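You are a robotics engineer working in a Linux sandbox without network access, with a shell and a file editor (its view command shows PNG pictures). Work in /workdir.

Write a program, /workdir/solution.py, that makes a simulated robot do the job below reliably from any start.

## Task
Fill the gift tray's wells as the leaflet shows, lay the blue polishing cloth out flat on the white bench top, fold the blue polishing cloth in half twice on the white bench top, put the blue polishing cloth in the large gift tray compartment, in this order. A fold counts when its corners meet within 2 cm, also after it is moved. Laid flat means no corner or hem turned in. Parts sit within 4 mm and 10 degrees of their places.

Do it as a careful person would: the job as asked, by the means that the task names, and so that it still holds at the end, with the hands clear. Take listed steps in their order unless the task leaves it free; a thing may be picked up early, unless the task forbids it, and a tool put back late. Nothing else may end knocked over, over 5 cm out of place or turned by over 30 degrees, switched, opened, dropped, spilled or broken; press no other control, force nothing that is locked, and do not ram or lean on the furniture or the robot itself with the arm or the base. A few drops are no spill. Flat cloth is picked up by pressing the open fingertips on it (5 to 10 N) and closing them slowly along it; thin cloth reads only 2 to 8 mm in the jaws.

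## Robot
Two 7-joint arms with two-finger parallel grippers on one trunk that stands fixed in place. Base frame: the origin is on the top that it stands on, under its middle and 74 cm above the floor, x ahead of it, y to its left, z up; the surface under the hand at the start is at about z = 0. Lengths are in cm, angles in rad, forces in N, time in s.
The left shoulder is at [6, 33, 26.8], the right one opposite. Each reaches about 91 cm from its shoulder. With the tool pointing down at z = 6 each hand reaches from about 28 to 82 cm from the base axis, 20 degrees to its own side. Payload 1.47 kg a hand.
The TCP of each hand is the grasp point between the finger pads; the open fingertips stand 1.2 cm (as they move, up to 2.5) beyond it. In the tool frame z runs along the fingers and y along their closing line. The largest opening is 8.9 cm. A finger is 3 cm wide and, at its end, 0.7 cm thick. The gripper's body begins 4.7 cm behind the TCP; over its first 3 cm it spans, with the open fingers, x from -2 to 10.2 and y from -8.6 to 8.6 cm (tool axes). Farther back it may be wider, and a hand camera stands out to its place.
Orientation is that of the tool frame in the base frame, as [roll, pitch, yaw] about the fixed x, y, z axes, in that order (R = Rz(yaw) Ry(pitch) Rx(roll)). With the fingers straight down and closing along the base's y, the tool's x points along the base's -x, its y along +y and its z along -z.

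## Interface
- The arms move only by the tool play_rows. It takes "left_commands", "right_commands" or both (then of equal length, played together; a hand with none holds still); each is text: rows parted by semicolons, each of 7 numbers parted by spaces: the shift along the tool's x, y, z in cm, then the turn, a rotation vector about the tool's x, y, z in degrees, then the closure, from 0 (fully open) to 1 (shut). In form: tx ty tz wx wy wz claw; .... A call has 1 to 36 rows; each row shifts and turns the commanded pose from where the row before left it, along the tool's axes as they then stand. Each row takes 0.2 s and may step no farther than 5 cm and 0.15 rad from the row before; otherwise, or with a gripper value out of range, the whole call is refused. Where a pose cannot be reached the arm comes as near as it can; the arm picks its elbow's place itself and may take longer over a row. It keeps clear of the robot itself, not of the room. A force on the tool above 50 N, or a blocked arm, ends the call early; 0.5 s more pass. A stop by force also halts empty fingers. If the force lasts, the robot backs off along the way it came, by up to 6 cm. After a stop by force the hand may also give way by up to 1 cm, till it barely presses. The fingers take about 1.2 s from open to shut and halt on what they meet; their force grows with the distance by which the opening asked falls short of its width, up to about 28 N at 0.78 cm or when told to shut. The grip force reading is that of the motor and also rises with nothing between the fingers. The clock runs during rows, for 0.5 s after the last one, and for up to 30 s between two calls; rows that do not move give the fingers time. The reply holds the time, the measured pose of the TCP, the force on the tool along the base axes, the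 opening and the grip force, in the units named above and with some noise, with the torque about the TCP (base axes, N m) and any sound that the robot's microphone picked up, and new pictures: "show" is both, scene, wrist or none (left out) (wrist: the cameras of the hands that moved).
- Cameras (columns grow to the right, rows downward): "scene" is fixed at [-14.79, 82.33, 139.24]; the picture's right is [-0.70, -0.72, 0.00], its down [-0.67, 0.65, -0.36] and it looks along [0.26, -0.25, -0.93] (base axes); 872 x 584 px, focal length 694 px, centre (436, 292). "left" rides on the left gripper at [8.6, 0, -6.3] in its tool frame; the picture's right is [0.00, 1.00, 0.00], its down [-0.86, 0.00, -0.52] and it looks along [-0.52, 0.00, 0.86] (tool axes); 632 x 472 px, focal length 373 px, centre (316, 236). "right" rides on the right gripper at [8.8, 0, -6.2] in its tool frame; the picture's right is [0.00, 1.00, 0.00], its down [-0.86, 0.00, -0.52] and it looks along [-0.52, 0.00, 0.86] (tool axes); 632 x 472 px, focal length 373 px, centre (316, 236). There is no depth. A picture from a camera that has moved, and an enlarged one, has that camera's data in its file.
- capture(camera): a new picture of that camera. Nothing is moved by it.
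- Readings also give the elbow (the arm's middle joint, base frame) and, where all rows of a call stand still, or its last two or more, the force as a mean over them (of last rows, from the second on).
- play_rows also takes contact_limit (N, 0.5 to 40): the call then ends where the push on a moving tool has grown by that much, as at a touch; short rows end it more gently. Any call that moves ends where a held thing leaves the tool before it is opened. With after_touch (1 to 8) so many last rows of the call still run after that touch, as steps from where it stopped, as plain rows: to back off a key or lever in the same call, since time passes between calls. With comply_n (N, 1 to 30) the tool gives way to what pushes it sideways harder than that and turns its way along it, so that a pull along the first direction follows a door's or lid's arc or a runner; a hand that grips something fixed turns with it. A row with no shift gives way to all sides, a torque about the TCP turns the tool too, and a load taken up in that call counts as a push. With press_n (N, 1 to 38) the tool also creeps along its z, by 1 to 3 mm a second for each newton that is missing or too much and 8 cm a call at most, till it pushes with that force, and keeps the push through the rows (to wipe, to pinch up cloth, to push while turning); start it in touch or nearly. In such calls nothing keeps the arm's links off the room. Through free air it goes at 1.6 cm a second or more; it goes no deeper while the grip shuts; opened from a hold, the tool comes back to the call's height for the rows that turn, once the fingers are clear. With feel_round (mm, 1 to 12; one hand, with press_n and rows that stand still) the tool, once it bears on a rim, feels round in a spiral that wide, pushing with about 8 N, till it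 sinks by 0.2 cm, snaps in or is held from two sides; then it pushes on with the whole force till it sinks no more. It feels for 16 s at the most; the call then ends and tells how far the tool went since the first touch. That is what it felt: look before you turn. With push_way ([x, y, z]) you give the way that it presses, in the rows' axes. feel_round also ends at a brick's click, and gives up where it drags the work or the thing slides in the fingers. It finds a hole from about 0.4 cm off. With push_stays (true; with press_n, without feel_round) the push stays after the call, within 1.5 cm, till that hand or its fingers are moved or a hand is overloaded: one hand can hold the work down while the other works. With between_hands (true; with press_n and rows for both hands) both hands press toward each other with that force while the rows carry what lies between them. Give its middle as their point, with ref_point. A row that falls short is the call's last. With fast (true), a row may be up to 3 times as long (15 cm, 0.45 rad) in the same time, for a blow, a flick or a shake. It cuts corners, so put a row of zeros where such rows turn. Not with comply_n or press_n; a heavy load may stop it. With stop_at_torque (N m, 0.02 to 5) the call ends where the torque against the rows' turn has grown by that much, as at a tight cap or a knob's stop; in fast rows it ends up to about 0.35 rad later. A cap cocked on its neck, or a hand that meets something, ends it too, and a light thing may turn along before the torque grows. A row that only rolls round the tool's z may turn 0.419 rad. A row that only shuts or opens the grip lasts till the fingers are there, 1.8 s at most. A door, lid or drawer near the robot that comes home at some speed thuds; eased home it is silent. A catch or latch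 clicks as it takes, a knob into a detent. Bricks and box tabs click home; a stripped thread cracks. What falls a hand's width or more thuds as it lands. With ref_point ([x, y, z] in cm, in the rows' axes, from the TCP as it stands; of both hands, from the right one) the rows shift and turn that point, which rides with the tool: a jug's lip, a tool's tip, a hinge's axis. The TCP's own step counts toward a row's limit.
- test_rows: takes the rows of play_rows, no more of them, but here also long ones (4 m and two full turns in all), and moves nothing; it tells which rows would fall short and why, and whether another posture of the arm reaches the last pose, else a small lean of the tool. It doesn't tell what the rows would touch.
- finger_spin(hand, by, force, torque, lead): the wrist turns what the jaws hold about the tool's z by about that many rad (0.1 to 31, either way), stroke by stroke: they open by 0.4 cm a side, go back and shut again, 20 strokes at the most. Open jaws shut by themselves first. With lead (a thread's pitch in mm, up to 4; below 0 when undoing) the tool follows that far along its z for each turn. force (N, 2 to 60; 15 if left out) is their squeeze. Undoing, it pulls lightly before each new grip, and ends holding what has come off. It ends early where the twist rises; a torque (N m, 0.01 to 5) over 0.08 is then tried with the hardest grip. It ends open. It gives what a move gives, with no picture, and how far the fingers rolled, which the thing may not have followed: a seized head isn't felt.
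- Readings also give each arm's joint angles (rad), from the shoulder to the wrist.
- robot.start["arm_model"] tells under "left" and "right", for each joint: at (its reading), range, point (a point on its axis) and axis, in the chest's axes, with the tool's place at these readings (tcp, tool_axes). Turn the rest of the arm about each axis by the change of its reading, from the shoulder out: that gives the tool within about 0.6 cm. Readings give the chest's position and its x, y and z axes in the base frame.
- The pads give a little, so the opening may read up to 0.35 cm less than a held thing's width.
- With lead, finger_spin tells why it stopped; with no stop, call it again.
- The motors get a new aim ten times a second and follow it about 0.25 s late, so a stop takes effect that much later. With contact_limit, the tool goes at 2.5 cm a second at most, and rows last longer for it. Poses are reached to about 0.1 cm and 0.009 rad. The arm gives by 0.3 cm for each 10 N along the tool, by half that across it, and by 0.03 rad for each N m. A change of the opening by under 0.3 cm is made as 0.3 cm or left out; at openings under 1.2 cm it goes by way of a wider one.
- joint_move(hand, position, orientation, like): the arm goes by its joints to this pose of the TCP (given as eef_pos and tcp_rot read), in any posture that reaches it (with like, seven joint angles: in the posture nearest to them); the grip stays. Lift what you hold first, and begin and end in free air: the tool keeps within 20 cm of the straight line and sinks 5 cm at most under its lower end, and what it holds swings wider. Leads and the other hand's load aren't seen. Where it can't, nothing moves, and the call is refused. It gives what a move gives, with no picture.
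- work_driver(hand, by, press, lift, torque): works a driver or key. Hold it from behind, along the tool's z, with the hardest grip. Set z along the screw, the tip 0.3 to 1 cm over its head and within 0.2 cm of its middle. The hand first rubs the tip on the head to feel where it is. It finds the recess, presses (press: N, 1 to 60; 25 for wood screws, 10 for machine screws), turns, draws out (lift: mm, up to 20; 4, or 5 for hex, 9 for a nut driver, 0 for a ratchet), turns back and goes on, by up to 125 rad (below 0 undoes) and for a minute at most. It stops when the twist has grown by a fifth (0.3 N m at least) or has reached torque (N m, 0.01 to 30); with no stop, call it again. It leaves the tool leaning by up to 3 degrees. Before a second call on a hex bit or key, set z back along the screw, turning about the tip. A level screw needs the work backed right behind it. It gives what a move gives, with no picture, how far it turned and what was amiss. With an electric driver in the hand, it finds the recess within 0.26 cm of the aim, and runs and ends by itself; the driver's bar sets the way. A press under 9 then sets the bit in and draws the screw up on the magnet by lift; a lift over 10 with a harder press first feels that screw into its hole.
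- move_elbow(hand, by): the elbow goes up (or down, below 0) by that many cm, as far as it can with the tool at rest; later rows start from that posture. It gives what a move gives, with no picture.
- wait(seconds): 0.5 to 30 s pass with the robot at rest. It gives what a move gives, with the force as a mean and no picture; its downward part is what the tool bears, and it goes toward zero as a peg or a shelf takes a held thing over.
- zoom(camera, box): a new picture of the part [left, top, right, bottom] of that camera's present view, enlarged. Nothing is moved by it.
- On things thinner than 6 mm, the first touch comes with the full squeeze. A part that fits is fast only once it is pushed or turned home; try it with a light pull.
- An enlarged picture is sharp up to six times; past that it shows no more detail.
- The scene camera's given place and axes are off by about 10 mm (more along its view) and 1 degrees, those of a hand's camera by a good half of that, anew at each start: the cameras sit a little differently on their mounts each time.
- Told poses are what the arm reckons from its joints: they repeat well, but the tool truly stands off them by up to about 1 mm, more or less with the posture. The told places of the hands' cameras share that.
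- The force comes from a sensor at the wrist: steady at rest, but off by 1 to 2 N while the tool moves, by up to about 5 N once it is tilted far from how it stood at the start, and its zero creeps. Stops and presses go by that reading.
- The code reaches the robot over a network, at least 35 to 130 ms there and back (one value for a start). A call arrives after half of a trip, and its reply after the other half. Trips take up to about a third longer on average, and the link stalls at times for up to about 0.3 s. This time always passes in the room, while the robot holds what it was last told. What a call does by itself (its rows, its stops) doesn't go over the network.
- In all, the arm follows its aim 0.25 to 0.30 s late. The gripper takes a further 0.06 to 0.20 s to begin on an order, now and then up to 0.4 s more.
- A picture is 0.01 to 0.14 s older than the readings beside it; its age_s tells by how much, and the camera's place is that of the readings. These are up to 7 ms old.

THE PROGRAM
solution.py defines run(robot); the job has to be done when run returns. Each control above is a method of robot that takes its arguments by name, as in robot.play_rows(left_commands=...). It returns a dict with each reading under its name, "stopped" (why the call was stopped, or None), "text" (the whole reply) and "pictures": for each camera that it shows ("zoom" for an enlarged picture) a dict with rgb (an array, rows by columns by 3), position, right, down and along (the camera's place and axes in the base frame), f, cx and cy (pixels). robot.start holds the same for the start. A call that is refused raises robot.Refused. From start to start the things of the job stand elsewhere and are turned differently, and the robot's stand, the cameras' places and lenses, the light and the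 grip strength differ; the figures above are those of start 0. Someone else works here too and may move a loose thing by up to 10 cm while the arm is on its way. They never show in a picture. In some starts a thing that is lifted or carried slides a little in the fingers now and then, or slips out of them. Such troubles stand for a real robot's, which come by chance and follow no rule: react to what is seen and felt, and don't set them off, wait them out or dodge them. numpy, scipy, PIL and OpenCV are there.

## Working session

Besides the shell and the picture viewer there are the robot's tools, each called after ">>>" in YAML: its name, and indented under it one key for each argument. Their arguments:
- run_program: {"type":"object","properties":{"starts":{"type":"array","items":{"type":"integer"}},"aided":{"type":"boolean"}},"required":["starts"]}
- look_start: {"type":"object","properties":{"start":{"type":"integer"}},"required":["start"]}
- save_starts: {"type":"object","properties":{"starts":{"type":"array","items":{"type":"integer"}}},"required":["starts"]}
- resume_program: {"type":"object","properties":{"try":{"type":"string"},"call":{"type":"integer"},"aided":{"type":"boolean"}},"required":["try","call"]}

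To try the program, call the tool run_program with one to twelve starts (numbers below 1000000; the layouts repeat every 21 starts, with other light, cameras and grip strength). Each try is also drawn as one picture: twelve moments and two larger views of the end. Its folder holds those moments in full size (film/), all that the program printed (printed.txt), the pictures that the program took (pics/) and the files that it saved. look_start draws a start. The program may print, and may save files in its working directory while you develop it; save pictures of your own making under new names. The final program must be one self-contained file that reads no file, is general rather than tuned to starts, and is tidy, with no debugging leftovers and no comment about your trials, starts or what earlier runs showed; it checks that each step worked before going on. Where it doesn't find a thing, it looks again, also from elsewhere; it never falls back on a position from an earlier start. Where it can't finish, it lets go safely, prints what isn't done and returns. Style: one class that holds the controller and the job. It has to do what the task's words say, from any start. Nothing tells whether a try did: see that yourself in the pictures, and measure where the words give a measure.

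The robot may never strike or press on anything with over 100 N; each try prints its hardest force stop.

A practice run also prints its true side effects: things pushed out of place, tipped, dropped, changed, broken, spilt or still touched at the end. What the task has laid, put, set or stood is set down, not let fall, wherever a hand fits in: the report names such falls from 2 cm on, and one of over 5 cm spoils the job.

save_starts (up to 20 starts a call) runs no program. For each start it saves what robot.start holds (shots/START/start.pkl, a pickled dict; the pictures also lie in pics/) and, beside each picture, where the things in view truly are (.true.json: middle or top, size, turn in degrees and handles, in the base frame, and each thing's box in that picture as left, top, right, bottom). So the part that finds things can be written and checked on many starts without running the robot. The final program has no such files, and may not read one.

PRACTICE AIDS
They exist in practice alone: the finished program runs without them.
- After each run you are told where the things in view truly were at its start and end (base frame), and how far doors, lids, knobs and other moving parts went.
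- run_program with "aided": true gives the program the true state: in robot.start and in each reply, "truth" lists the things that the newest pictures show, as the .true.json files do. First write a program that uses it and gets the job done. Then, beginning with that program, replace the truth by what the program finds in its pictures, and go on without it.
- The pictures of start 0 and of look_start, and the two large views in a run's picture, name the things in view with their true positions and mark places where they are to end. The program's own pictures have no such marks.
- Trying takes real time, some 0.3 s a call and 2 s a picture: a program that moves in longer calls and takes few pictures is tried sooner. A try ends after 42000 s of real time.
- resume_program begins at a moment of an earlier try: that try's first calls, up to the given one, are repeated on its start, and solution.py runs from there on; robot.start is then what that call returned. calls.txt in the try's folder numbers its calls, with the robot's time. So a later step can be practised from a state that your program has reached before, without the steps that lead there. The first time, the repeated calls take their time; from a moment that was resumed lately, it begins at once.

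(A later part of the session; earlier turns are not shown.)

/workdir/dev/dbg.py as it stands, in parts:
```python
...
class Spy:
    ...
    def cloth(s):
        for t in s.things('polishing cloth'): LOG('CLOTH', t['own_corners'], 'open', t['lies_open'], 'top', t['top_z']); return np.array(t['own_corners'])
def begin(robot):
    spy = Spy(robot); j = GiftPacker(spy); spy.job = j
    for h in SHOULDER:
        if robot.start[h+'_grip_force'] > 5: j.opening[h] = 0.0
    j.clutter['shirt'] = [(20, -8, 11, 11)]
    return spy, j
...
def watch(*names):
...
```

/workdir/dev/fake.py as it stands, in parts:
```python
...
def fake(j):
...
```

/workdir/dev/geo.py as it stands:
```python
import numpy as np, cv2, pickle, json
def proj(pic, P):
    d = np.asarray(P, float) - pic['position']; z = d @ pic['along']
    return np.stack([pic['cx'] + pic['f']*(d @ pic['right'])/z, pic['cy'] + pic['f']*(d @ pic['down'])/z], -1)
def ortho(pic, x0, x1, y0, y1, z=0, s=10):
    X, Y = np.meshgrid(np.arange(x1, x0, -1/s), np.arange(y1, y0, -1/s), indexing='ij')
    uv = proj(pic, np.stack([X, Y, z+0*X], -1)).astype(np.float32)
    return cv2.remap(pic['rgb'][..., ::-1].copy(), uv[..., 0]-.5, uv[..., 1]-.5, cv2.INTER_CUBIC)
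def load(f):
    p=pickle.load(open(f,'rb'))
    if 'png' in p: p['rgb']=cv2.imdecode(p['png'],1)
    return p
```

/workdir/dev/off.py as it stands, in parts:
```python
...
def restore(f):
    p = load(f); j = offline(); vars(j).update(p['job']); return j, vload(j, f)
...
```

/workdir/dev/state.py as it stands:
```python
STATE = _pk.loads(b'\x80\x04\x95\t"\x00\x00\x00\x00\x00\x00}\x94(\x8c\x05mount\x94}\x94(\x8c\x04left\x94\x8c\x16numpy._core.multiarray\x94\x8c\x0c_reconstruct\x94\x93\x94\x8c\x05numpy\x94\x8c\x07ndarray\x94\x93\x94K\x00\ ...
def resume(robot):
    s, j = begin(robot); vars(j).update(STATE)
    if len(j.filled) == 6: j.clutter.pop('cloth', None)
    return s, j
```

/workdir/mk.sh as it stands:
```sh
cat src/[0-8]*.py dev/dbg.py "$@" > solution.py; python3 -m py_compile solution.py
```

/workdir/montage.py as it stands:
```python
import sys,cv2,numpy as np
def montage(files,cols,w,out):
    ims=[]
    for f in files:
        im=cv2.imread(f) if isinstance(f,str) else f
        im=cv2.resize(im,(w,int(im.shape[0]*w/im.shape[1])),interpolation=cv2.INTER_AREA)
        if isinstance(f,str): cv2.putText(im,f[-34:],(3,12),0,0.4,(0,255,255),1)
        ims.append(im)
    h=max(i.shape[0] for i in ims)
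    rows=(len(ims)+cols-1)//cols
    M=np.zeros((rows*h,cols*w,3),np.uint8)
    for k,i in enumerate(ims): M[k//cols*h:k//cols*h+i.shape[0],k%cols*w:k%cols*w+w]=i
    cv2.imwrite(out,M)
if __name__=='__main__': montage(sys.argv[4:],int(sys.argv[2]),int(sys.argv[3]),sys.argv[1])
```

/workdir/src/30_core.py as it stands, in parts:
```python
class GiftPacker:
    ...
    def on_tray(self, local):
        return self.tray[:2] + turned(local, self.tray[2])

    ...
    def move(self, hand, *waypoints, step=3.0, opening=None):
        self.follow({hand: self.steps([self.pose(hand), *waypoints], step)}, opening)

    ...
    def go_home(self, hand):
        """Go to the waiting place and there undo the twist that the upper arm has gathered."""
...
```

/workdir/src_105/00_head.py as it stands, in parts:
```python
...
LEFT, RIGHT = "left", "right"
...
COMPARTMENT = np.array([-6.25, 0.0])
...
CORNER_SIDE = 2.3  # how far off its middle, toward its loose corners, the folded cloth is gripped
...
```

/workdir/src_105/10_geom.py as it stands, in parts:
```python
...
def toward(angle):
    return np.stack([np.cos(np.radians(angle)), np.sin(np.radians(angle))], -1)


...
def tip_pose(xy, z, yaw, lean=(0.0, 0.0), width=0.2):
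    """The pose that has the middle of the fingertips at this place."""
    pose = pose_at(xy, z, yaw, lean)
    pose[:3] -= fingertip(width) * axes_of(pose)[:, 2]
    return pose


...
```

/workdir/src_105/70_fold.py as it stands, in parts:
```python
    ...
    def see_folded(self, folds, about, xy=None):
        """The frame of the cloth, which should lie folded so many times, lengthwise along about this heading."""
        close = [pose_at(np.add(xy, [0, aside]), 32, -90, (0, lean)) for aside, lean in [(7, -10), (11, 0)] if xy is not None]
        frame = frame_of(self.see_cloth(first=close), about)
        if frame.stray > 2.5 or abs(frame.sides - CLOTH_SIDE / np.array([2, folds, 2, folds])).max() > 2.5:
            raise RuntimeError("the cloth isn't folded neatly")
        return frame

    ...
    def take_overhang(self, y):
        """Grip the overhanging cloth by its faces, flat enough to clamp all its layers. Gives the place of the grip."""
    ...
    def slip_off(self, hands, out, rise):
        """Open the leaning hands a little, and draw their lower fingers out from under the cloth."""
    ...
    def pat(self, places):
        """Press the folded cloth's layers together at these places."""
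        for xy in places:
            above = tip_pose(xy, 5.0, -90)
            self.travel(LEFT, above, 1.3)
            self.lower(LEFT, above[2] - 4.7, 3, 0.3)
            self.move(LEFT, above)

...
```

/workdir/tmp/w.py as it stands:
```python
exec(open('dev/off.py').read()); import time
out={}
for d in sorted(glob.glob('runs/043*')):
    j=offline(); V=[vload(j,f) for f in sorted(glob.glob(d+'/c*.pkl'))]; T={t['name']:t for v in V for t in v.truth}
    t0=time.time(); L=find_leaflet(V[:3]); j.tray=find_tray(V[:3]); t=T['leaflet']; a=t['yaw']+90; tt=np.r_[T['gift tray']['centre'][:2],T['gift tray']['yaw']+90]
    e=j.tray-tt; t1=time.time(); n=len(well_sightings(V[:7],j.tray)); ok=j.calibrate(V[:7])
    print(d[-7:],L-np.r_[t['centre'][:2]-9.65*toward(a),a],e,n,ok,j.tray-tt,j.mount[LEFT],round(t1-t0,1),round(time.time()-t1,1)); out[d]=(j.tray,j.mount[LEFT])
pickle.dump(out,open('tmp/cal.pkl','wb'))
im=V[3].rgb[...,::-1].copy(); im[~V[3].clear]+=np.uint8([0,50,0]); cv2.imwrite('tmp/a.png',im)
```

```bash
cd /workdir && cat dev/st.py; for s in 75 76 79 80 81 82 84 85 86; do grep -n -m1 "lay_in_tray>take_overhang" runs/105_start$s/log.txt | cut -c1-80; done; grep -B12 -m1 "lay_in_tray>take_overhang" runs/105_start81/log.txt | cut -c1-200; grep -A32 -m1 "lay_in_tray>take_overhang" runs/105_start81/log.txt | cut -c1-200; nproc
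```

```text
import sys,glob,pickle
fs=sorted(glob.glob(f'/workdir/runs/{sys.argv[1]}/c*.pkl'),key=lambda f:int(f.split('/c')[-1][:-4]))
if len(sys.argv)>2: fs=[f for f in fs if int(f.split('/c')[-1][:-4])<=int(sys.argv[2])]
p=pickle.load(open(fs[-1],'rb'))['job']
open('/workdir/dev/state.py','w').write('STATE = _pk.loads(%r)\n'%pickle.dumps({k:p[k] for k in ('mount','white','tray','leaflet','clutter','filled','loose')})+'''def resume(robot):
    s, j = begin(robot); vars(j).update(STATE)
    if len(j.filled) == 6: j.clutter.pop('cloth', None)
    return s, j
''')
755:#669 [2144s t=1332] lay_in_tray>take_overhang>move l [-14.3   51.93   1.57 -
554:#512 [1323s t=1035] lay_in_tray>take_overhang>move l [-14.35  52.4    1.52 -
503:#473 [1199s t=884] lay_in_tray>take_overhang>move l [-14.4   52.56   1.59 -8
556:#509 [1499s t=1058] lay_in_tray>take_overhang>move l [-14.36  52.66   1.58 -
343:#337 [932s t=653] lay_in_tray>take_overhang>move l [-14.3   49.91   1.44 -89
355:#351 [948s t=666] lay_in_tray>take_overhang>move l [-14.42  52.39   1.45 -90
358:#355 [923s t=659] lay_in_tray>take_overhang>move l [-14.37  52.34   1.46 -89
373:#370 [984s t=702] lay_in_tray>take_overhang>move l [-14.4   52.41   1.45 -89
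415:#413 [1080s t=759] lay_in_tray>take_overhang>move l [-14.34  52.53   1.48 -8
#326 [895s t=628] slide>travel>move l [ 14.74  48.54   4.94 -89.99   0.03  20.8 ] z=4.94 F=[-0.3  0.4  0.2] M=[-4. -5.  1.] w=4.96,g=0.1 q3,7=-0.3,0.3
#327 [901s t=631] pack_cloth>slide_to_edge>slide>lower l [ 14.8   48.57   2.86 -90.01   0.09  20.8 ] z=2.86 F=[-0.5  0.5  1.7] M=[-1.  0.  1.] w=4.96,g=0.0 q3,7=-0.3,0.3
#328 [915s t=634] work>pack_cloth>slide_to_edge>slide l [ -0.37  48.66   2.78 -89.81  -0.38  22.69] z=2.78 F=[1.4 0.5 7.4] M=[  0. -19.   1.] w=5.04,g=1.2 q3,7=-0.6,-0.0
#329 [919s t=635] work>pack_cloth>slide_to_edge>slide l [ -0.44  48.52   4.08 -89.83  -0.26  22.69] z=4.08 F=[-0.3  0.3  0.2] M=[-1. -4.  0.] w=4.96,g=0.1 q3,7=-0.6,0.0
#330 [921s t=638] slide>lift_off>steer l [  0.24  48.61   6.95 -89.89  16.94  28.22] z=6.95 F=[-0.4  0.5  0.3] M=[-2. -9.  4.] w=4.96,g=0.0 q3,7=-0.3,0.3
#331 [923s t=640] go_home>travel>move l [  32.09   57.9    23.94 -135.14   -0.06    0.06] z=23.94 F=[-0.2  0.3  0.3] M=[-4. -5. -2.] w=4.96,g=0.1 q3,7=-0.1,0.0
#332 [925s t=643] look_from>travel>move l [  2.88  54.88  32.12 -89.81   0.07  -9.91] z=32.12 F=[0.  0.6 0.2] M=[-10.   0.  -1.] w=8.83,g=0.1 q3,7=-0.3,0.2
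#334 cap left pack_cloth>slide_to_edge>see_folded>see_cloth>look_from>look
CLOTH [[7.0, 55.0, 0.1], [6.8, 55.0, 0.1], [7.5, 54.5, 1.2], [6.8, 54.9, 0.8]] open 0.26 top 1.5
#335 [928s t=648] go_home>travel>move l [  31.85   57.97   23.98 -134.91    0.06   -0.06] z=23.98 F=[-0.4  0.6  0.2] M=[-9. -8. -1.] w=8.83,g=0.1 q3,7=-0.1,0.0
FRAME area 0.26 mid [ 0.14 47.84] h 1 sides [14.24 14.51 14.73 14.7 ] skew 0.2 stray 0.6 blunt [0.65 0.04 0.1  0.51]
#336 [931s t=652] take_overhang>travel>move l [-13.96  50.1    9.24 -90.34 -60.02   0.22] z=9.24 F=[-0.2  0.6  0.5] M=[-4.  4. -8.] w=5.96,g=0.0 q3,7=-2.0,-0.9
#337 [932s t=653] lay_in_tray>take_overhang>move l [-14.3   49.91   1.44 -89.58 -78.01  -0.17] z=1.44 F=[-0.2  0.7  0.2] M=[ -1.   1. -10.] w=5.96,g=0.1 q3,7=-2.3,-0.9
#337 [932s t=653] lay_in_tray>take_overhang>move l [-14.3   49.91   1.44 -89.58 -78.01  -0.17] z=1.44 F=[-0.2  0.7  0.2] M=[ -1.   1. -10.] w=5.96,g=0.1 q3,7=-2.3,-0.9
#338 cap left pack_cloth>lay_in_tray>take_overhang>move
CLOTH [[7.0, 55.0, 0.1], [6.8, 55.0, 0.1], [7.5, 54.5, 1.2], [6.8, 54.9, 0.8]] open 0.26 top 1.5
#339 [935s t=657] work>pack_cloth>lay_in_tray>take_overhang l [ -7.6   49.97   0.69 -90.22 -77.9   -0.1 ] z=0.69 F=[-0.2  0.4  0.4] M=[-1.  3. -6.] w=5.96,g=0.1 q3,7=-2.3,-0.8
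#340 [943s t=660] pack_cloth>lay_in_tray>take_overhang>grip l [ -7.74  49.97   0.74 -90.31 -77.9   -0.13] z=0.74 F=[-2.8 -0.6  2.3] M=[ 1. -3. -8.] w=0.36,g=28.4 q3,7=-2.3,-0.8
#341 [947s t=662] pack_cloth>lay_in_tray>take_overhang>grip l [ -7.74  49.97   0.74 -90.31 -77.9   -0.13] z=0.74 F=[-3.1 -0.4  2.5] M=[  1.  -1. -12.] w=0.36,g=28.4 q3,7=-2.3,-0.8
#342 [964s t=665] pack_cloth>lay_in_tray>move l [  7.12  62.13  20.87 -90.1   -0.02   0.4 ] z=20.87 F=[-0.2  0.6 -0.2] M=[-9. -7.  0.] w=0.32,g=27.9 q3,7=-0.3,0.2
#343 cap left work>pack_cloth>lay_in_tray>move
CLOTH [[5.4, 67.0, 6.0], [4.8, 66.6, 6.5], [8.4, 67.0, 5.8], [6.3, 67.0, 6.2]] open 0.06 top 20.6
#344 [973s t=667] pack_cloth>lay_in_tray>move l [ 15.96  72.11  21.09 -81.22   0.12  -0.16] z=21.09 F=[-0.3  0.8 -0.3] M=[-10.  -8.  -2.] w=0.32,g=28.0 q3,7=-0.2,0.4
#345 cap left work>pack_cloth>lay_in_tray>move
CLOTH [[13.7, 77.0, 6.3], [13.1, 76.4, 6.8], [16.6, 77.3, 6.0], [14.6, 77.0, 6.5]] open 0.07 top 20.8
#346 [1001s t=672] pack_cloth>lay_in_tray>move l [  0.81  67.98   3.95 -80.82 -37.7   -6.09] z=3.95 F=[-0.2  0.7  0.7] M=[-8. -2. -7.] w=0.32,g=28.1 q3,7=-0.8,-1.1
#347 cap left work>pack_cloth>lay_in_tray>move
CLOTH [[12.3, 76.4, 0.6], [10.3, 76.8, 0.6], [12.7, 76.2, 1.5], [12.0, 76.2, 1.3]] open 0.24 top 3.8
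#348 [1013s t=676] pack_cloth>lay_in_tray>slip_off l [ -2.61  67.41  10.05 -80.71 -37.58  -6.15] z=10.05 F=[0.  0.6 0.1] M=[-5.  1. -5.] w=1.83,g=0.1 q3,7=-0.9,-0.9
#349 [1014s t=678] pat>travel>move l [  2.9   62.68   7.54 -89.99   0.09  -0.4 ] z=7.54 F=[-0.5  0.2  0.4] M=[ -4. -10.   0.] w=1.32,g=0.0 q3,7=-0.4,0.0
#350 [1025s t=682] pack_cloth>lay_in_tray>pat>lower l [  2.9   62.68   3.34 -89.99   0.03   0.11] z=3.34 F=[-0.5  0.8  0.5] M=[-15.  -3.  -2.] w=1.32,g=0.1 q3,7=-0.4,-0.0
#351 [1028s t=683] lay_in_tray>pat>move l [  2.94  62.65   7.51 -89.99   0.03  -0.11] z=7.51 F=[-0.2  0.6  0.1] M=[-9. -4. -2.] w=1.32,g=0.1 q3,7=-0.4,0.0
#352 cap left pack_cloth>lay_in_tray>pat>move
CLOTH [[12.4, 76.6, 0.6], [10.3, 76.8, 0.6], [12.1, 76.6, 1.8], [12.1, 76.5, 1.2]] open 0.26 top 2.8
#353 [1029s t=684] pat>travel>move l [  1.74  70.62   7.43 -89.99   0.03   0.  ] z=7.43 F=[-0.2  0.4 -0.1] M=[-7. -4. -2.] w=1.32,g=0.0 q3,7=-0.4,-0.1
#354 [1036s t=688] pack_cloth>lay_in_tray>pat>lower l [  1.73  70.66   3.38 -89.99   0.03  -0.11] z=3.38 F=[-0.2  1.2  1.5] M=[-10.  -1.   0.] w=1.32,g=0.2 q3,7=-0.4,-0.2
#355 [1038s t=690] lay_in_tray>pat>move l [  1.61  70.5    7.52 -89.99   0.03  -0.11] z=7.52 F=[-0.4  0.6  0.1] M=[-9. -7. -1.] w=1.32,g=0.0 q3,7=-0.5,-0.1
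#356 cap left pack_cloth>lay_in_tray>pat>move
CLOTH [[12.4, 76.6, 0.6], [10.3, 76.8, 0.6], [12.1, 76.6, 1.8], [12.2, 76.5, 1.2]] open 0.26 top 2.3
#357 [1040s t=692] pat>travel>move l [ 11.69  72.99   7.53 -89.99   0.03   0.  ] z=7.53 F=[-0.4  0.4  0. ] M=[-5. -8. -2.] w=1.32,g=0.1 q3,7=-0.3,0.1
#358 [1047s t=696] pack_cloth>lay_in_tray>pat>lower l [ 11.74  73.01   3.34 -89.99  -0.09   0.4 ] z=3.34 F=[0.1 0.2 1.6] M=[-8.  2. -1.] w=1.32,g=0.0 q3,7=-0.3,0.1
#359 [1051s t=698] lay_in_tray>pat>move l [ 11.79  72.81   7.46 -90.1    0.03  -0.  ] z=7.46 F=[-0.3  0.5  0.3] M=[-8. -5. -2.] w=1.32,g=0.1 q3,7=-0.3,0.1
#360 cap left pack_cloth>lay_in_tray>pat>move
CLOTH [[12.4, 76.7, 0.6], [10.3, 76.8, 0.6], [12.2, 76.6, 1.5], [12.2, 76.5, 1.2]] open 0.26 top 2.3
#361 [1053s t=700] go_home>travel>move l [  31.99   57.89   23.93 -135.08   -0.27   -0.22] z=23.93 F=[-0.1  0.7 -0.4] M=[-9. -3. -2.] w=1.32,g=0.0 q3,7=-0.0,0.0
#362 [1054s t=702] look_from>travel>move l [  8.51  74.67  32.03 -89.93   0.04  -9.97] z=32.03 F=[-0.3  0.9  0.1] M=[-12.  -5.  -2.] w=8.88,g=0.0 q3,7=-0.3,0.2
2
```

```bash
cd /workdir && cat > dev/st.py <<'E'
import sys,glob,pickle
# states for resuming: RUN_startN[:call] ...
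S={}
for a in sys.argv[1:]:
    run,call=(a+':99999').split(':')[:2]
    fs=[f for f in sorted(glob.glob(f'/workdir/runs/{run}/c*.pkl'),key=lambda f:int(f.split('/c')[-1][:-4])) if int(f.split('/c')[-1][:-4])<=int(call)]
    p=pickle.load(open(fs[-1],'rb'))['job']; S[run.split('start')[1]]={k:p[k] for k in ('mount','white','tray','leaflet','clutter','filled','loose')}
open('/workdir/dev/state.py','w').write('STATE = _pk.loads(%r)\n'%pickle.dumps(S)+'''import os, re
START = re.findall(r'start(\\d+)', os.getcwd())[-1]
def resume(robot):
    s, j = begin(robot); vars(j).update(STATE[START])
    if len(j.filled) == 6: j.clutter.pop('cloth', None)
    return s, j
''')
E
for s in 75 76 79 80 81 82 84 85 86; do echo $s $(grep -B3 -m1 "lay_in_tray>take_overhang" runs/105_start$s/log.txt | grep go_home | cut -c1-30); done
python3 dev/st.py 105_start{75,76,79,80,81,82,84,85,86}
cat > dev/e49.py <<'E'
def stow(j, near, arc, lift):
    y = j.take_overhang(near[1] + CORNER_SIDE)[1]
    j.move(LEFT, *[tip_pose((x, y + dy), z, -90, lean) for x, dy, z, lean in lift], step=2.5)
    out = toward(j.tray[2] + 180)
    way = [tip_pose(j.on_tray(COMPARTMENT + [x, y - near[1] + aside]), z, j.tray[2] - 90, lean * out) for x, aside, z, lean in arc]
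    j.move(LEFT, way[0])
    j.move(LEFT, *way[1:], step=1.5)
    j.slip_off([LEFT], out, 3.0 if arc[-1][3] < 50 else 1.6)
    j.robot.capture(camera=LEFT); j.robot.cloth()
    j.pat(j.on_tray(COMPARTMENT + [[-6.3, -4], [-6.3, 4], [4, 4.7]]))
VAR = {
 'flat': ([(8, 0, 16, 70), (8.5, 0, 12.5, 70), (5, 0, 11, 70), (1, 0, 9, 70), (-3, 0, 6, 70), (-5.6, 0, 3.2, 70)],
          [(-3, 0, 6, (-72, 0)), (2, 1, 12, (-70, 0)), (6, 6, 16, (-70, 0))]),
}
E
cat > tmp/t1.py <<'E'
exec(open('dev/off.py').read()); exec(open('dev/fake.py').read()); exec(open('dev/e49.py').read())
for f,y in (('105_start81/c334',47.8),('105_start85/c367',50)):
    j,v=restore(f'runs/{f}.pkl'); fake(j); j.robot=SimpleNamespace(capture=lambda **k:0, cloth=lambda:0)
    print(j.tray)
    j.go_home(LEFT)
    stow(j,np.array([-7.4,y]),*VAR['flat'])
E
python3 tmp/t1.py
```

```text
75 #667 [2141s t=1328] go_home>tr
76 #510 [1321s t=1031] go_home>tr
79 #471 [1197s t=880] go_home>tra
80 #507 [1496s t=1054] go_home>tr
81 #335 [928s t=648] go_home>trav
82 #349 [945s t=661] go_home>trav
84 #353 [919s t=654] go_home>trav
85 #368 [981s t=696] go_home>trav
86 #411 [1077s t=754] go_home>tra
[14.7  68.61  9.02]
0s _gh>travel m=2.6 [  32   58   24 -135    0    0]
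0s take_overhang>travel m=3.8 [-14  50   9 -90 -60   0]
0s stow>take_overhang m=7.5 [-14  50   2 -90 -78   0]
0s stow>take_overhang m=7.1 [ -8  50   1 -90 -78   0]
0s stow>take_overhang>grip m=7.1 [ -8  50   1 -90 -78   0]
0s stow>take_overhang>grip m=7.1 [ -8  50   1 -90 -78   0]
0s stow m=6.4 [  4  56  17 -90 -70   0]
0s stow m=6.5 [ 14  71  17 -81 -69 -11]
0s stow m=-0.1 [  0  69   4 -81 -69 -11]
0s stow>slip_off m=-0.1 [ -4  68  10 -81 -69 -11]
0s pat>travel m=2.8 [  3  63   8 -90   0   0]
0s stow>pat>lower m=-1.9 [  3  63   3 -90   0   0]
0s stow>pat m=0.4 [  3  63   8 -90   0   0]
0s pat>travel m=2.8 [  2  71   8 -90   0   0]
0s stow>pat>lower m=-1.9 [  2  71   3 -90   0   0]
0s stow>pat m=0.3 [  2  71   8 -90   0   0]
0s pat>travel m=2.7 [ 12  73   8 -90   0   0]
0s stow>pat>lower m=-1.9 [ 12  73   3 -90   0   0]
0s stow>pat m=0.4 [ 12  73   8 -90   0   0]
[14.27 76.03  0.96]
0s _gh>travel m=3.8 [  32   58   24 -135    0    0]
0s take_overhang>travel m=2.4 [-14  52   9 -90 -60   0]
0s stow>take_overhang m=7.8 [-14  52   2 -90 -78   0]
0s stow>take_overhang m=7.8 [ -8  52   1 -90 -78   0]
0s stow>take_overhang>grip m=7.9 [ -8  52   1 -90 -78   0]
0s stow>take_overhang>grip m=7.9 [ -8  52   1 -90 -78   0]
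0s stow m=7.1 [  4  58  17 -90 -70   0]
0s stow m=7.4 [ 14  78  17 -89 -70  -1]
0s stow m=-0.1 [  0  78   4 -89 -70  -1]
0s stow>slip_off m=-0.1 [ -4  78  10 -89 -70  -1]
0s pat>travel m=2.9 [  2  72   8 -90   0   0]
0s stow>pat>lower m=-1.9 [  2  72   3 -90   0   0]
0s stow>pat m=0.4 [  2  72   8 -90   0   0]
0s pat>travel m=2.8 [  2  80   8 -90   0   0]
0s stow>pat>lower m=-1.9 [  2  80   3 -90   0   0]
0s stow>pat m=0.3 [  2  80   8 -90   0   0]
0s pat>travel m=2.7 [ 12  81   8 -90   0   0]
0s stow>pat>lower m=-1.9 [ 12  81   3 -90   0   0]
0s stow>pat m=0.3 [ 12  81   8 -90   0   0]
```

```bash
cd /workdir && cat > dev/e49r.py <<'E'
@guarded
def run(robot):
    s, j = resume(robot); watch('stow>move')
    frame = j.see_folded(2, 0, (3, 49)); near = frame.corners[:2].mean(0) - frame.sides[1::2].mean() * toward(frame.heading)
    stow(j, near, *VAR[WHICH]); j.see_folded(2, j.tray[2], j.on_tray(COMPARTMENT))
E
echo "WHICH='flat'" > tmp/w.py; sh mk.sh dev/state.py dev/e49.py dev/e49r.py tmp/w.py
```

```text
(no output)
```

>>> resume_program:
  try: "105_start81"
  call: 335
  aided: true

```text
start 81: the program ran to its end; ended at 713 s after 35 calls; force stops 0; side effects: none; picture: runs/106_start81/film.png
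truly, at the start (base frame, cm): gift tray middle [14.7, 68.6, 1.1], turned -81.0 degrees; napkin ring middle [48.5, 38.5, 1.4], turned -78.0 degrees; thimble middle [37.7, 27.0, 1.4], turned -66.0 degrees; napkin ring middle [36.2, 68.7, 1.4], turned -73.0 degrees; pill pot middle [38.9, 44.3, 1.6], turned -122.0 degrees; polish phial middle [30.5, 49.9, 2.6], turned -78.0 degrees; brooch mount middle [13.7, 90.0, 1.3], turned -102.0 degrees; blue polishing cloth middle [19.5, 44.7, 1.6], its own corners [[13.7, 49.4, 0.1], [9.6, 43.4, 1.0], [29.2, 41.0, 0.1], [22.7, 53.4, 0.1]], 26% lying open; white bench top top [29.6, 19.2, 0.0], turned -90.0 degrees; large gift tray compartment top [8.5, 67.6, 0.4], turned -81.0 degrees; yellow t-shirt middle [19.9, -7.1, 3.2], its own corners (two of the hem, then the upper outer ends) [[12.0, -7.5, 0.1], [19.2, -6.7, 0.1], [24.8, -16.9, 0.1], [14.4, 0.6, 0.1]], the middle of its top edge [28.3, -9.3, 0.5], 20% lying open
truly, at the end (base frame, cm): gift tray middle [14.7, 68.6, 1.1], turned -81.0 degrees; napkin ring middle [22.2, 63.3, 1.9], turned -77.0 degrees; thimble middle [21.2, 69.6, 1.9], turned -66.0 degrees; napkin ring middle [20.3, 75.9, 1.9], turned -103.0 degrees; pill pot middle [26.3, 76.8, 2.1], turned 179.0 degrees; polish phial middle [27.3, 70.6, 3.1], turned -64.0 degrees; brooch mount middle [28.2, 64.2, 1.8], turned -81.0 degrees; blue polishing cloth middle [8.0, 68.0, 0.8], its own corners [[13.7, 75.8, 0.6], [13.4, 75.6, 0.6], [13.5, 75.9, 1.7], [13.5, 75.8, 1.2]], 26% lying open; white bench top top [29.6, 19.2, 0.0], turned -90.0 degrees; large gift tray compartment top [8.5, 67.6, 0.4], turned -81.0 degrees; yellow t-shirt middle [19.9, -7.1, 3.2], its own corners (two of the hem, then the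 upper outer ends) [[12.0, -7.5, 0.1], [19.2, -6.7, 0.1], [24.8, -16.9, 0.1], [14.4, 0.6, 0.1]], the middle of its top edge [28.3, -9.3, 0.5], 20% lying open; leaflet middle [50.6, 73.0, 13.3], turned -89.0 degrees
```

>>> resume_program:
  try: "105_start85"
  call: 368
  aided: true

```text
start 85: the program ran to its end; ended at 772 s after 36 calls; force stops 0; side effects: none; picture: runs/107_start85/film.png
truly, at the start (base frame, cm): gift tray middle [14.2, 76.0, 1.1], turned -89.0 degrees; napkin ring middle [31.1, 48.4, 1.4], turned -72.0 degrees; thimble middle [28.2, 27.5, 1.4], turned -91.0 degrees; napkin ring middle [28.0, 58.0, 1.4], turned -84.0 degrees; pill pot middle [35.2, 41.5, 1.6], turned -100.0 degrees; polish phial middle [37.7, 49.7, 2.6], turned -80.0 degrees; brooch mount middle [18.0, 93.5, 1.3], turned -98.0 degrees; blue polishing cloth middle [19.5, 44.7, 1.6], its own corners [[13.7, 49.4, 0.1], [9.6, 43.4, 1.0], [29.2, 41.0, 0.1], [22.7, 53.4, 0.1]], 26% lying open; white bench top top [29.6, 19.2, 0.0], turned -90.0 degrees; large gift tray compartment top [8.0, 75.9, 0.4], turned -89.0 degrees; yellow t-shirt middle [19.9, -7.1, 3.2], its own corners (two of the hem, then the upper outer ends) [[12.0, -7.5, 0.1], [19.2, -6.7, 0.1], [24.8, -16.9, 0.1], [14.4, 0.6, 0.1]], the middle of its top edge [28.3, -9.3, 0.5], 20% lying open
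truly, at the end (base frame, cm): gift tray middle [14.3, 76.0, 1.1], turned -89.0 degrees; napkin ring middle [20.8, 82.6, 1.9], turned -74.0 degrees; thimble middle [20.8, 76.2, 1.9], turned -31.0 degrees; napkin ring middle [21.0, 69.7, 1.9], turned -102.0 degrees; pill pot middle [26.9, 82.7, 2.1], turned 170.0 degrees; polish phial middle [27.0, 76.2, 3.1], turned -77.0 degrees; brooch mount middle [27.0, 69.8, 1.8], turned -89.0 degrees; blue polishing cloth middle [7.1, 76.2, 0.8], its own corners [[14.4, 82.7, 0.6], [13.3, 82.3, 0.6], [13.3, 83.7, 1.4], [13.3, 83.5, 1.3]], 27% lying open; white bench top top [29.6, 19.2, 0.0], turned -90.0 degrees; large gift tray compartment top [8.0, 75.9, 0.4], turned -89.0 degrees; yellow t-shirt middle [19.9, -7.1, 3.2], its own corners (two of the hem, then the upper outer ends) [[12.0, -7.5, 0.1], [19.2, -6.7, 0.1], [24.8, -16.9, 0.1], [14.4, 0.6, 0.1]], the middle of its top edge [28.3, -9.3, 0.5], 20% lying open; leaflet middle [52.3, 75.8, 13.3], turned -93.0 degrees
```

```bash
cd /workdir; ls -lt --time-style=full-iso runs | head -4; ls -l --time-style=full-iso runs/10[67]*/log.txt runs/10[67]*/solution.py
```

```text
total 1140
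drwxr-xr-x 4 agent agent  4096 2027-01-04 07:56:47.910688260 +0000 107_start85
drwxr-xr-x 4 agent agent  4096 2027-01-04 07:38:38.022648425 +0000 106_start81
drwxr-xr-x 4 agent agent  4096 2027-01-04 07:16:59.798600976 +0000 105_start75
-rw-r--r-- 1 agent agent   4988 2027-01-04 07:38:21.626647826 +0000 runs/106_start81/log.txt
-rw-r--r-- 1 agent agent 201421 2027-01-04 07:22:07.638781010 +0000 runs/106_start81/solution.py
-rw-r--r-- 1 agent agent   5174 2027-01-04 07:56:32.010687679 +0000 runs/107_start85/log.txt
-rw-r--r-- 1 agent agent 201421 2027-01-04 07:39:02.493900420 +0000 runs/107_start85/solution.py
```

```bash
cd /workdir; for r in 106_start81 107_start85; do grep -v "take_overhang" runs/$r/log.txt | cut -c1-170 | sed -n 8,40p; done
```

```text
#12 cap left stow>move
CLOTH [[5.8, 60.7, 4.1], [5.4, 60.4, 4.0], [9.7, 61.4, 5.0], [6.6, 61.2, 5.1]] open 0.11 top 16.8
#13 [53s t=673] stow>move l [ 13.65  70.88  16.83 -80.51 -68.95 -11.37] z=16.83 F=[0.1 0.6 0.3] M=[-4.  4. -9.] w=0.32,g=27.9 q3,7=-1.6,-0.6
#14 cap left stow>move
CLOTH [[14.2, 75.7, 4.3], [13.8, 75.2, 4.3], [18.7, 76.9, 5.2], [15.0, 76.3, 5.3]] open 0.1 top 16.9
#15 [75s t=677] stow>move l [  0.3   68.78   4.04 -81.16 -69.16 -10.75] z=4.04 F=[0.1 0.5 0. ] M=[-2. -1. -6.] w=0.32,g=28.0 q3,7=-2.2,-0.8
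#16 cap left stow>move
CLOTH [[13.5, 75.8, 1.2], [13.4, 75.6, 0.6], [13.7, 75.7, 2.7], [13.4, 75.5, 2.1]] open 0.25 top 4.1
#17 [91s t=681] stow>slip_off l [ -3.58  68.12  10.47 -81.31 -69.02 -10.93] z=10.47 F=[0.  0.6 0. ] M=[-3. -1. -8.] w=1.83,g=0.1 q3,7=-2.1,-0.7
#18 cap left stow
CLOTH [[13.5, 75.7, 1.2], [13.4, 75.6, 0.6], [13.6, 75.7, 2.7], [13.4, 75.5, 2.0]] open 0.26 top 2.7
#19 [93s t=684] pat>travel>move l [  2.9   62.71   7.47 -89.82  -0.2   -0.29] z=7.47 F=[-0.4  0.9 -0.2] M=[-13.  -8.  -1.] w=1.32,g=0.1 q3,7=-0.5,0.1
#20 [99s t=688] stow>pat>lower l [  2.91  62.68   3.47 -89.82  -0.32  -0.29] z=3.47 F=[-0.7  0.7  2.2] M=[-14.   1.   0.] w=1.36,g=0.3 q3,7=-0.6,0.0
#21 [102s t=689] stow>pat>move l [  2.93  62.71   7.52 -90.1    0.21   0.11] z=7.52 F=[-0.1  0.7  0. ] M=[-9. -2. -2.] w=1.32,g=0.0 q3,7=-0.5,0.1
#22 cap left stow>pat>move
CLOTH [[13.5, 75.7, 1.2], [13.4, 75.6, 0.6], [13.4, 75.7, 2.7], [13.4, 75.5, 2.0]] open 0.26 top 2.7
#23 [104s t=690] pat>travel>move l [  1.83  70.62   7.41 -90.1    0.21   0.29] z=7.41 F=[ 0.   0.6 -0.2] M=[-7. -2. -1.] w=1.32,g=0.0 q3,7=-0.6,-0.1
#24 [111s t=694] stow>pat>lower l [  1.79  70.61   3.39 -90.1    0.21   0.11] z=3.39 F=[-0.1  1.2  1.5] M=[-11.   0.  -1.] w=1.32,g=0.1 q3,7=-0.6,-0.2
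#25 [114s t=695] stow>pat>move l [  1.58  70.49   7.41 -90.1   -0.32   0.23] z=7.41 F=[-0.2  0.5 -0.4] M=[-6. -3. -1.] w=1.32,g=0.1 q3,7=-0.6,-0.1
#26 cap left stow>pat>move
CLOTH [[13.5, 75.7, 1.2], [13.4, 75.6, 0.6], [13.4, 75.7, 2.7], [13.4, 75.5, 2.0]] open 0.26 top 2.7
#27 [116s t=697] pat>travel>move l [ 11.65  73.05   7.52 -89.7    0.32  -0.23] z=7.52 F=[-0.2  0.6 -0.2] M=[-9. -3. -1.] w=1.32,g=0.0 q3,7=-0.5,0.1
#28 [124s t=701] stow>pat>lower l [ 11.73  73.09   3.35 -89.76   0.32  -0.23] z=3.35 F=[-0.6  0.1  2. ] M=[-7. -7. -1.] w=1.32,g=0.0 q3,7=-0.5,0.0
#29 [128s t=703] stow>pat>move l [ 11.88  72.84   7.49 -90.22  -0.32   0.12] z=7.49 F=[-0.4  0.6  0. ] M=[-8. -7. -1.] w=1.32,g=0.1 q3,7=-0.5,0.1
#30 cap left stow>pat>move
CLOTH [[13.7, 75.8, 0.6], [13.4, 75.6, 0.6], [13.5, 75.9, 1.7], [13.5, 75.8, 1.2]] open 0.26 top 1.7
#31 [130s t=706] go_home>travel>move l [  32.02   58.04   23.89 -134.91    0.15    0.02] z=23.89 F=[-0.3  0.5  0.1] M=[-7. -6.  0.] w=1.32,g=0.1 q3,7=-0.2,0.1
#32 [132s t=709] look_from>travel>move l [  8.56  74.52  32.   -89.88  -0.07  -9.97] z=32.0 F=[-0.3  0.6  0.5] M=[-11.  -5.  -2.] w=8.88,g=0.0 q3,7=-0.5,0.3
#34 cap left see_folded>see_cloth>look_from>look
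CLOTH [[13.7, 75.8, 0.6], [13.4, 75.6, 0.6], [13.5, 75.9, 1.7], [13.5, 75.8, 1.2]] open 0.26 top 1.7
#35 [135s t=713] go_home>travel>move l [  31.89   58.18   24.03 -135.14    0.19    0.06] z=24.03 F=[0.  0.8 0. ] M=[-11.  -3.  -1.] w=8.88,g=0.0 q3,7=-0.2,0.1
FRAME area 0.27 mid [ 7.63 67.58] h 9 sides [14.53 14.9  14.82 15.34] skew 0.6 stray 0.7 blunt [0.35 0.11 0.07 0.67]
#12 cap left stow>move
CLOTH [[7.1, 62.8, 4.0], [5.8, 63.3, 4.7], [9.5, 63.3, 5.3], [8.3, 63.7, 5.6]] open 0.11 top 16.9
#13 [85s t=732] stow>move l [ 13.49  78.44  16.98 -88.98 -70.21  -1.4 ] z=16.98 F=[ 0.5  0.6 -0.8] M=[  6. -23.  -1.] w=0.28,g=7.3 q3,7=-1.8,-0.4
#14 cap left stow>move
CLOTH [[16.5, 83.1, 4.3], [15.1, 83.5, 5.1], [19.1, 83.6, 5.6], [17.7, 83.9, 5.9]] open 0.11 top 17.1
#15 [105s t=736] stow>move l [  0.05  78.07   4.07 -89.02 -70.26  -1.43] z=4.07 F=[ 0.3  0.7 -1. ] M=[  6. -29.  -2.] w=0.28,g=7.5 q3,7=-2.2,-0.6
#16 cap left stow>move
CLOTH [[14.3, 82.7, 0.6], [13.3, 82.3, 0.6], [13.8, 83.6, 1.3], [13.4, 83.6, 1.2]] open 0.25 top 4.2
#17 [118s t=740] stow>slip_off l [ -3.9   77.99  10.48 -88.95 -70.15  -1.59] z=10.48 F=[-0.2  0.6 -0.7] M=[  7. -28.  -1.] w=1.79,g=0.0 q3,7=-2.1,-0.5
#18 cap left stow
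CLOTH [[14.3, 82.7, 0.6], [13.3, 82.3, 0.6], [13.9, 83.6, 1.3], [13.5, 83.6, 1.2]] open 0.26 top 2.3
#19 [120s t=743] pat>travel>move l [  1.75  71.77   7.54 -89.99   0.38  -0.29] z=7.54 F=[ 0.4  0.  -0.9] M=[0. 4. 2.] w=1.29,g=0.0 q3,7=-1.8,-0.0
#20 [127s t=747] stow>pat>lower l [  1.71  71.83   3.49 -90.1    0.32  -0.23] z=3.49 F=[-0.7  0.1  1. ] M=[-6.  1.  2.] w=1.29,g=0.3 q3,7=-2.1,0.2
#21 [130s t=748] stow>pat>move l [  1.85  71.75   7.46 -89.99  -0.09   0.17] z=7.46 F=[-0.2  0.4 -0.6] M=[-6. -4.  2.] w=1.29,g=0.1 q3,7=-1.8,-0.0
#22 cap left stow>pat>move
CLOTH [[14.3, 82.7, 0.6], [13.3, 82.3, 0.6], [13.3, 83.7, 1.6], [13.3, 83.5, 1.2]] open 0.26 top 2.0
#23 [132s t=749] pat>travel>move l [  1.6   79.85   7.44 -89.99  -0.09   0.4 ] z=7.44 F=[ 0.1  0.3 -0.4] M=[-3.  2.  2.] w=1.29,g=0.1 q3,7=-2.1,0.3
#24 [140s t=753] stow>pat>lower l [  1.61  79.86   3.24 -89.99  -0.09   0.17] z=3.24 F=[ 0.1 -0.4  1.3] M=[-4.  1.  2.] w=1.29,g=0.1 q3,7=-2.3,0.4
#25 [143s t=754] stow>pat>move l [  1.73  79.76   7.48 -89.99   0.38  -0.17] z=7.48 F=[ 0.   0.4 -0.1] M=[-6.  0.  2.] w=1.29,g=0.0 q3,7=-2.2,0.3
#26 cap left stow>pat>move
CLOTH [[14.3, 82.7, 0.6], [13.3, 82.3, 0.6], [13.3, 83.7, 1.5], [13.3, 83.5, 1.2]] open 0.26 top 1.7
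#27 [144s t=755] pat>travel>move l [ 11.84  80.7    7.59 -90.27   0.09   0.17] z=7.59 F=[ 0.   0.5 -0.2] M=[-7.  0.  3.] w=1.29,g=0.0 q3,7=-2.1,0.5
#28 [149s t=759] stow>pat>lower l [ 11.94  80.72   3.28 -90.39  -0.03   0.23] z=3.28 F=[-0.3 -0.6  1.1] M=[ 1. -4.  2.] w=1.29,g=0.1 q3,7=-2.3,0.6
#29 [152s t=760] stow>pat>move l [ 11.89  80.54   7.4  -89.82  -0.32  -0.23] z=7.4 F=[-0.2  0.6 -0.9] M=[-9. -2.  2.] w=1.29,g=0.1 q3,7=-2.2,0.5
#30 cap left stow>pat>move
CLOTH [[14.4, 82.7, 0.6], [13.3, 82.3, 0.6], [13.3, 83.7, 1.4], [13.3, 83.5, 1.3]] open 0.27 top 1.6
#31 [154s t=763] go_home>travel>move l [  32.02   58.08   24.01 -134.91    0.15   -0.15] z=24.01 F=[-0.2  0.4 -0.2] M=[-5. -4.  2.] w=1.29,g=0.1 q3,7=-0.8,0.4
#32 [155s t=765] see_folded>see_cloth>go_home l [  31.98   57.98   23.95 -134.97   -0.06    0.23] z=23.95 F=[ 0.1  0.6 -0.2] M=[-9.  3.  2.] w=1.29,g=0.1 q3,7=-0.0,0.0
#33 [157s t=768] look_from>travel>move l [  8.17  82.88  32.13 -90.21   0.05 -10.2 ] z=32.13 F=[-0.2  0.  -0.6] M=[ 2. -5.  2.] w=8.88,g=0.0 q3,7=-0.4,0.1
#35 cap left see_folded>see_cloth>look_from>look
CLOTH [[14.4, 82.7, 0.6], [13.3, 82.3, 0.6], [13.3, 83.7, 1.4], [13.3, 83.5, 1.3]] open 0.27 top 1.6
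#36 [161s t=772] go_home>travel>move l [  31.92   58.2    24.12 -134.79   -0.02    0.02] z=24.12 F=[ 0.   0.4 -0.1] M=[-6.  0.  2.] w=8.88,g=0.0 q3,7=-0.0,0.0
FRAME area 0.28 mid [ 6.79 75.88] h 0 sides [15.16 14.88 14.55 15.85] skew 0.9 stray 0.9 blunt [0.93 0.42 0.07 0.76]
```

View /workdir/runs/107_start85/film.png

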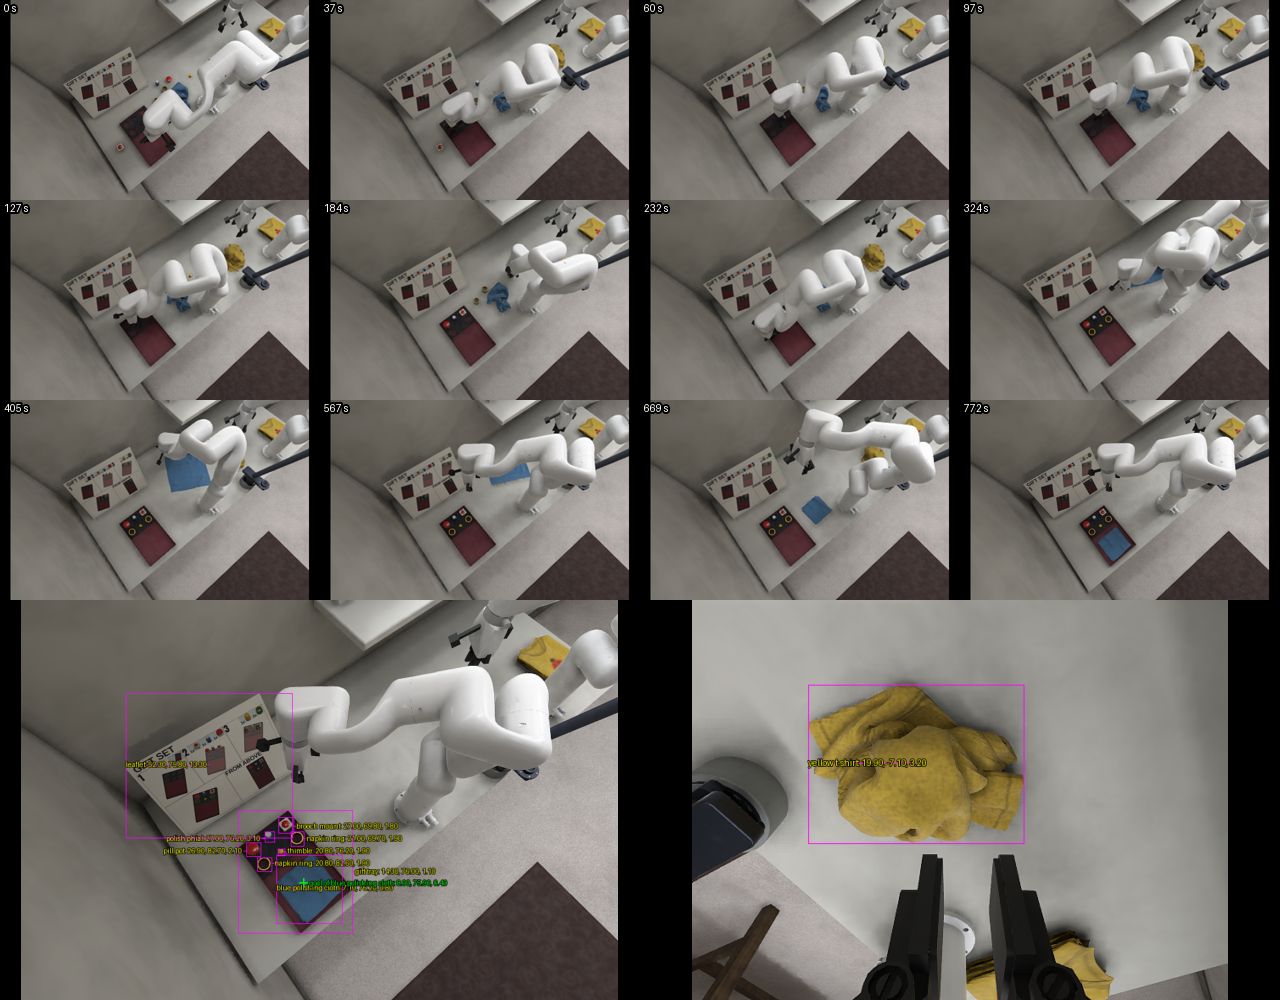

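```bash
cd /workdir && cat > dev/sx.py <<'E'
import glob,re,sys,json,numpy as np,pickle
# stow experiments resumed from run BASE: change of the corner offsets (bottom..top)
for f in sorted(sum([glob.glob(f'/workdir/runs/{a}/log.txt') for a in sys.argv[2:]],[])):
    s=f.split('start')[-1][:-8]; l=[l for l in open(f'/workdir/runs/{sys.argv[1]}_start{s}/log.txt') if l.startswith('SHORT')][-1]
    order=[int(x) for x in re.findall(r'c(\d)',l)]; order=[order[i] for i in (2,1,0,3)]
    Cs=[np.array(json.loads(l[6:].split(' open')[0]))[order] for l in open(f) if l.startswith('CLOTH')]
    tr=pickle.load(open(sorted(glob.glob(f[:-7]+'c*.pkl'))[-1],'rb'))['job']['tray']; D=[]
    for C,a in((Cs[0],0),(Cs[-1],np.radians(tr[2]))): D.append(np.c_[(C[:,:2]-C[:,:2].mean(0))@np.array([[np.cos(a),-np.sin(a)],[np.sin(a),np.cos(a)]]),C[:,2]])
    F=lambda x:' '.join('%4.1f'%t for t in x); G=lambda d:np.linalg.norm(d[:,None]-d,axis=2).max()
    print(f.split('runs/')[1][:-8],re.findall(r"WHICH='(\w+)'",open(f[:-7]+'solution.py').read()),'du',F(D[1][:,0]-D[0][:,0]),'dv',F(D[1][:,1]-D[0][:,1]),'| u',F(D[1][:,0]),'v',F(D[1][:,1]),'z',F(D[1][:,2]),'G %.1f %.1f'%(G(D[0]),G(D[1])))
E
cat >> dev/e49.py <<'E'
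VAR['late'] = ([(8, 0.5, 18.5, 0), (9.3, 0.5, 13.6, 0), (8.8, 0.5, 12.3, 5), (5, 0.4, 11.4, 25), (1, 0.2, 9.6, 45), (-3, 0, 6.5, 62), (-5.6, 0, 3.2, 70)],
          [(-3, 0, 6, (-55, 0)), (2, 3, 14, (-20, 14)), (7, 11, 18.5, (0, 0))])
VAR['mid'] = ([(8, 0, 16, 50), (8.8, 0, 12.5, 50), (5, 0, 11, 50), (1, 0, 9, 52), (-3, 0, 6, 55), (-5.6, 0, 2.7, 58)],
          [(-3, 0, 6, (-65, 0)), (2, 1, 12, (-52, 0)), (6, 6, 16, (-50, 0))])
E
echo "WHICH='late'" > tmp/w.py; sh mk.sh dev/state.py dev/e49.py dev/e49r.py tmp/w.py
```

```text
(no output)
```

>>> resume_program:
  try: "105_start85"
  call: 368
  aided: true

```text
start 85: the program ran to its end; ended at 772 s after 36 calls; force stops 0; side effects: none; picture: runs/108_start85/film.png
truly, at the start (base frame, cm): gift tray middle [14.2, 76.0, 1.1], turned -89.0 degrees; napkin ring middle [31.1, 48.4, 1.4], turned -72.0 degrees; thimble middle [28.2, 27.5, 1.4], turned -91.0 degrees; napkin ring middle [28.0, 58.0, 1.4], turned -84.0 degrees; pill pot middle [35.2, 41.5, 1.6], turned -100.0 degrees; polish phial middle [37.7, 49.7, 2.6], turned -80.0 degrees; brooch mount middle [18.0, 93.5, 1.3], turned -98.0 degrees; blue polishing cloth middle [19.5, 44.7, 1.6], its own corners [[13.7, 49.4, 0.1], [9.6, 43.4, 1.0], [29.2, 41.0, 0.1], [22.7, 53.4, 0.1]], 26% lying open; white bench top top [29.6, 19.2, 0.0], turned -90.0 degrees; large gift tray compartment top [8.0, 75.9, 0.4], turned -89.0 degrees; yellow t-shirt middle [19.9, -7.1, 3.2], its own corners (two of the hem, then the upper outer ends) [[12.0, -7.5, 0.1], [19.2, -6.7, 0.1], [24.8, -16.9, 0.1], [14.4, 0.6, 0.1]], the middle of its top edge [28.3, -9.3, 0.5], 20% lying open
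truly, at the end (base frame, cm): gift tray middle [14.3, 76.0, 1.1], turned -89.0 degrees; napkin ring middle [20.8, 82.6, 1.9], turned -74.0 degrees; thimble middle [20.8, 76.2, 1.9], turned -31.0 degrees; napkin ring middle [21.0, 69.7, 1.9], turned -102.0 degrees; pill pot middle [26.9, 82.7, 2.1], turned 170.0 degrees; polish phial middle [27.0, 76.2, 3.1], turned -77.0 degrees; brooch mount middle [27.0, 69.8, 1.8], turned -89.0 degrees; blue polishing cloth middle [7.5, 76.2, 0.9], its own corners [[14.9, 82.3, 0.6], [12.0, 82.7, 0.6], [14.3, 83.3, 1.2], [14.5, 82.9, 1.1]], 26% lying open; white bench top top [29.6, 19.2, 0.0], turned -90.0 degrees; large gift tray compartment top [8.0, 75.9, 0.4], turned -89.0 degrees; yellow t-shirt middle [19.9, -7.1, 3.2], its own corners (two of the hem, then the upper outer ends) [[12.0, -7.5, 0.1], [19.2, -6.7, 0.1], [24.8, -16.9, 0.1], [14.4, 0.6, 0.1]], the middle of its top edge [28.3, -9.3, 0.5], 20% lying open; leaflet middle [52.3, 75.8, 13.3], turned -93.0 degrees
```

```bash
cd /workdir; python3 dev/sx.py 105 '10[6-9]_*'
```

```text
106_start81 ['flat'] du  0.1  0.2  0.2 -0.5 dv -0.3 -0.2 -0.0  0.5 | u -0.2  0.2 -0.0 -0.0 v -0.2 -0.0  0.0  0.1 z  0.6  0.6  1.2  1.7 G 1.4 1.1
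107_start85 ['flat'] du  0.4  0.5  0.1 -1.0 dv -0.7  0.2 -0.1  0.7 | u -0.3  0.8 -0.3 -0.3 v -0.7 -0.4  0.5  0.7 z  0.6  0.6  1.3  1.4 G 1.5 1.7
108_start85 ['late'] du -1.3  0.6  1.0 -0.3 dv -0.0  0.0 -0.5  0.5 | u -1.9  1.0  0.6  0.4 v -0.1 -0.5  0.1  0.5 z  0.6  0.6  1.1  1.2 G 1.5 2.9
```

```bash
cd /workdir && echo "WHICH='mid'" > tmp/w.py; sh mk.sh dev/state.py dev/e49.py dev/e49r.py tmp/w.py
```

```text
(no output)
```

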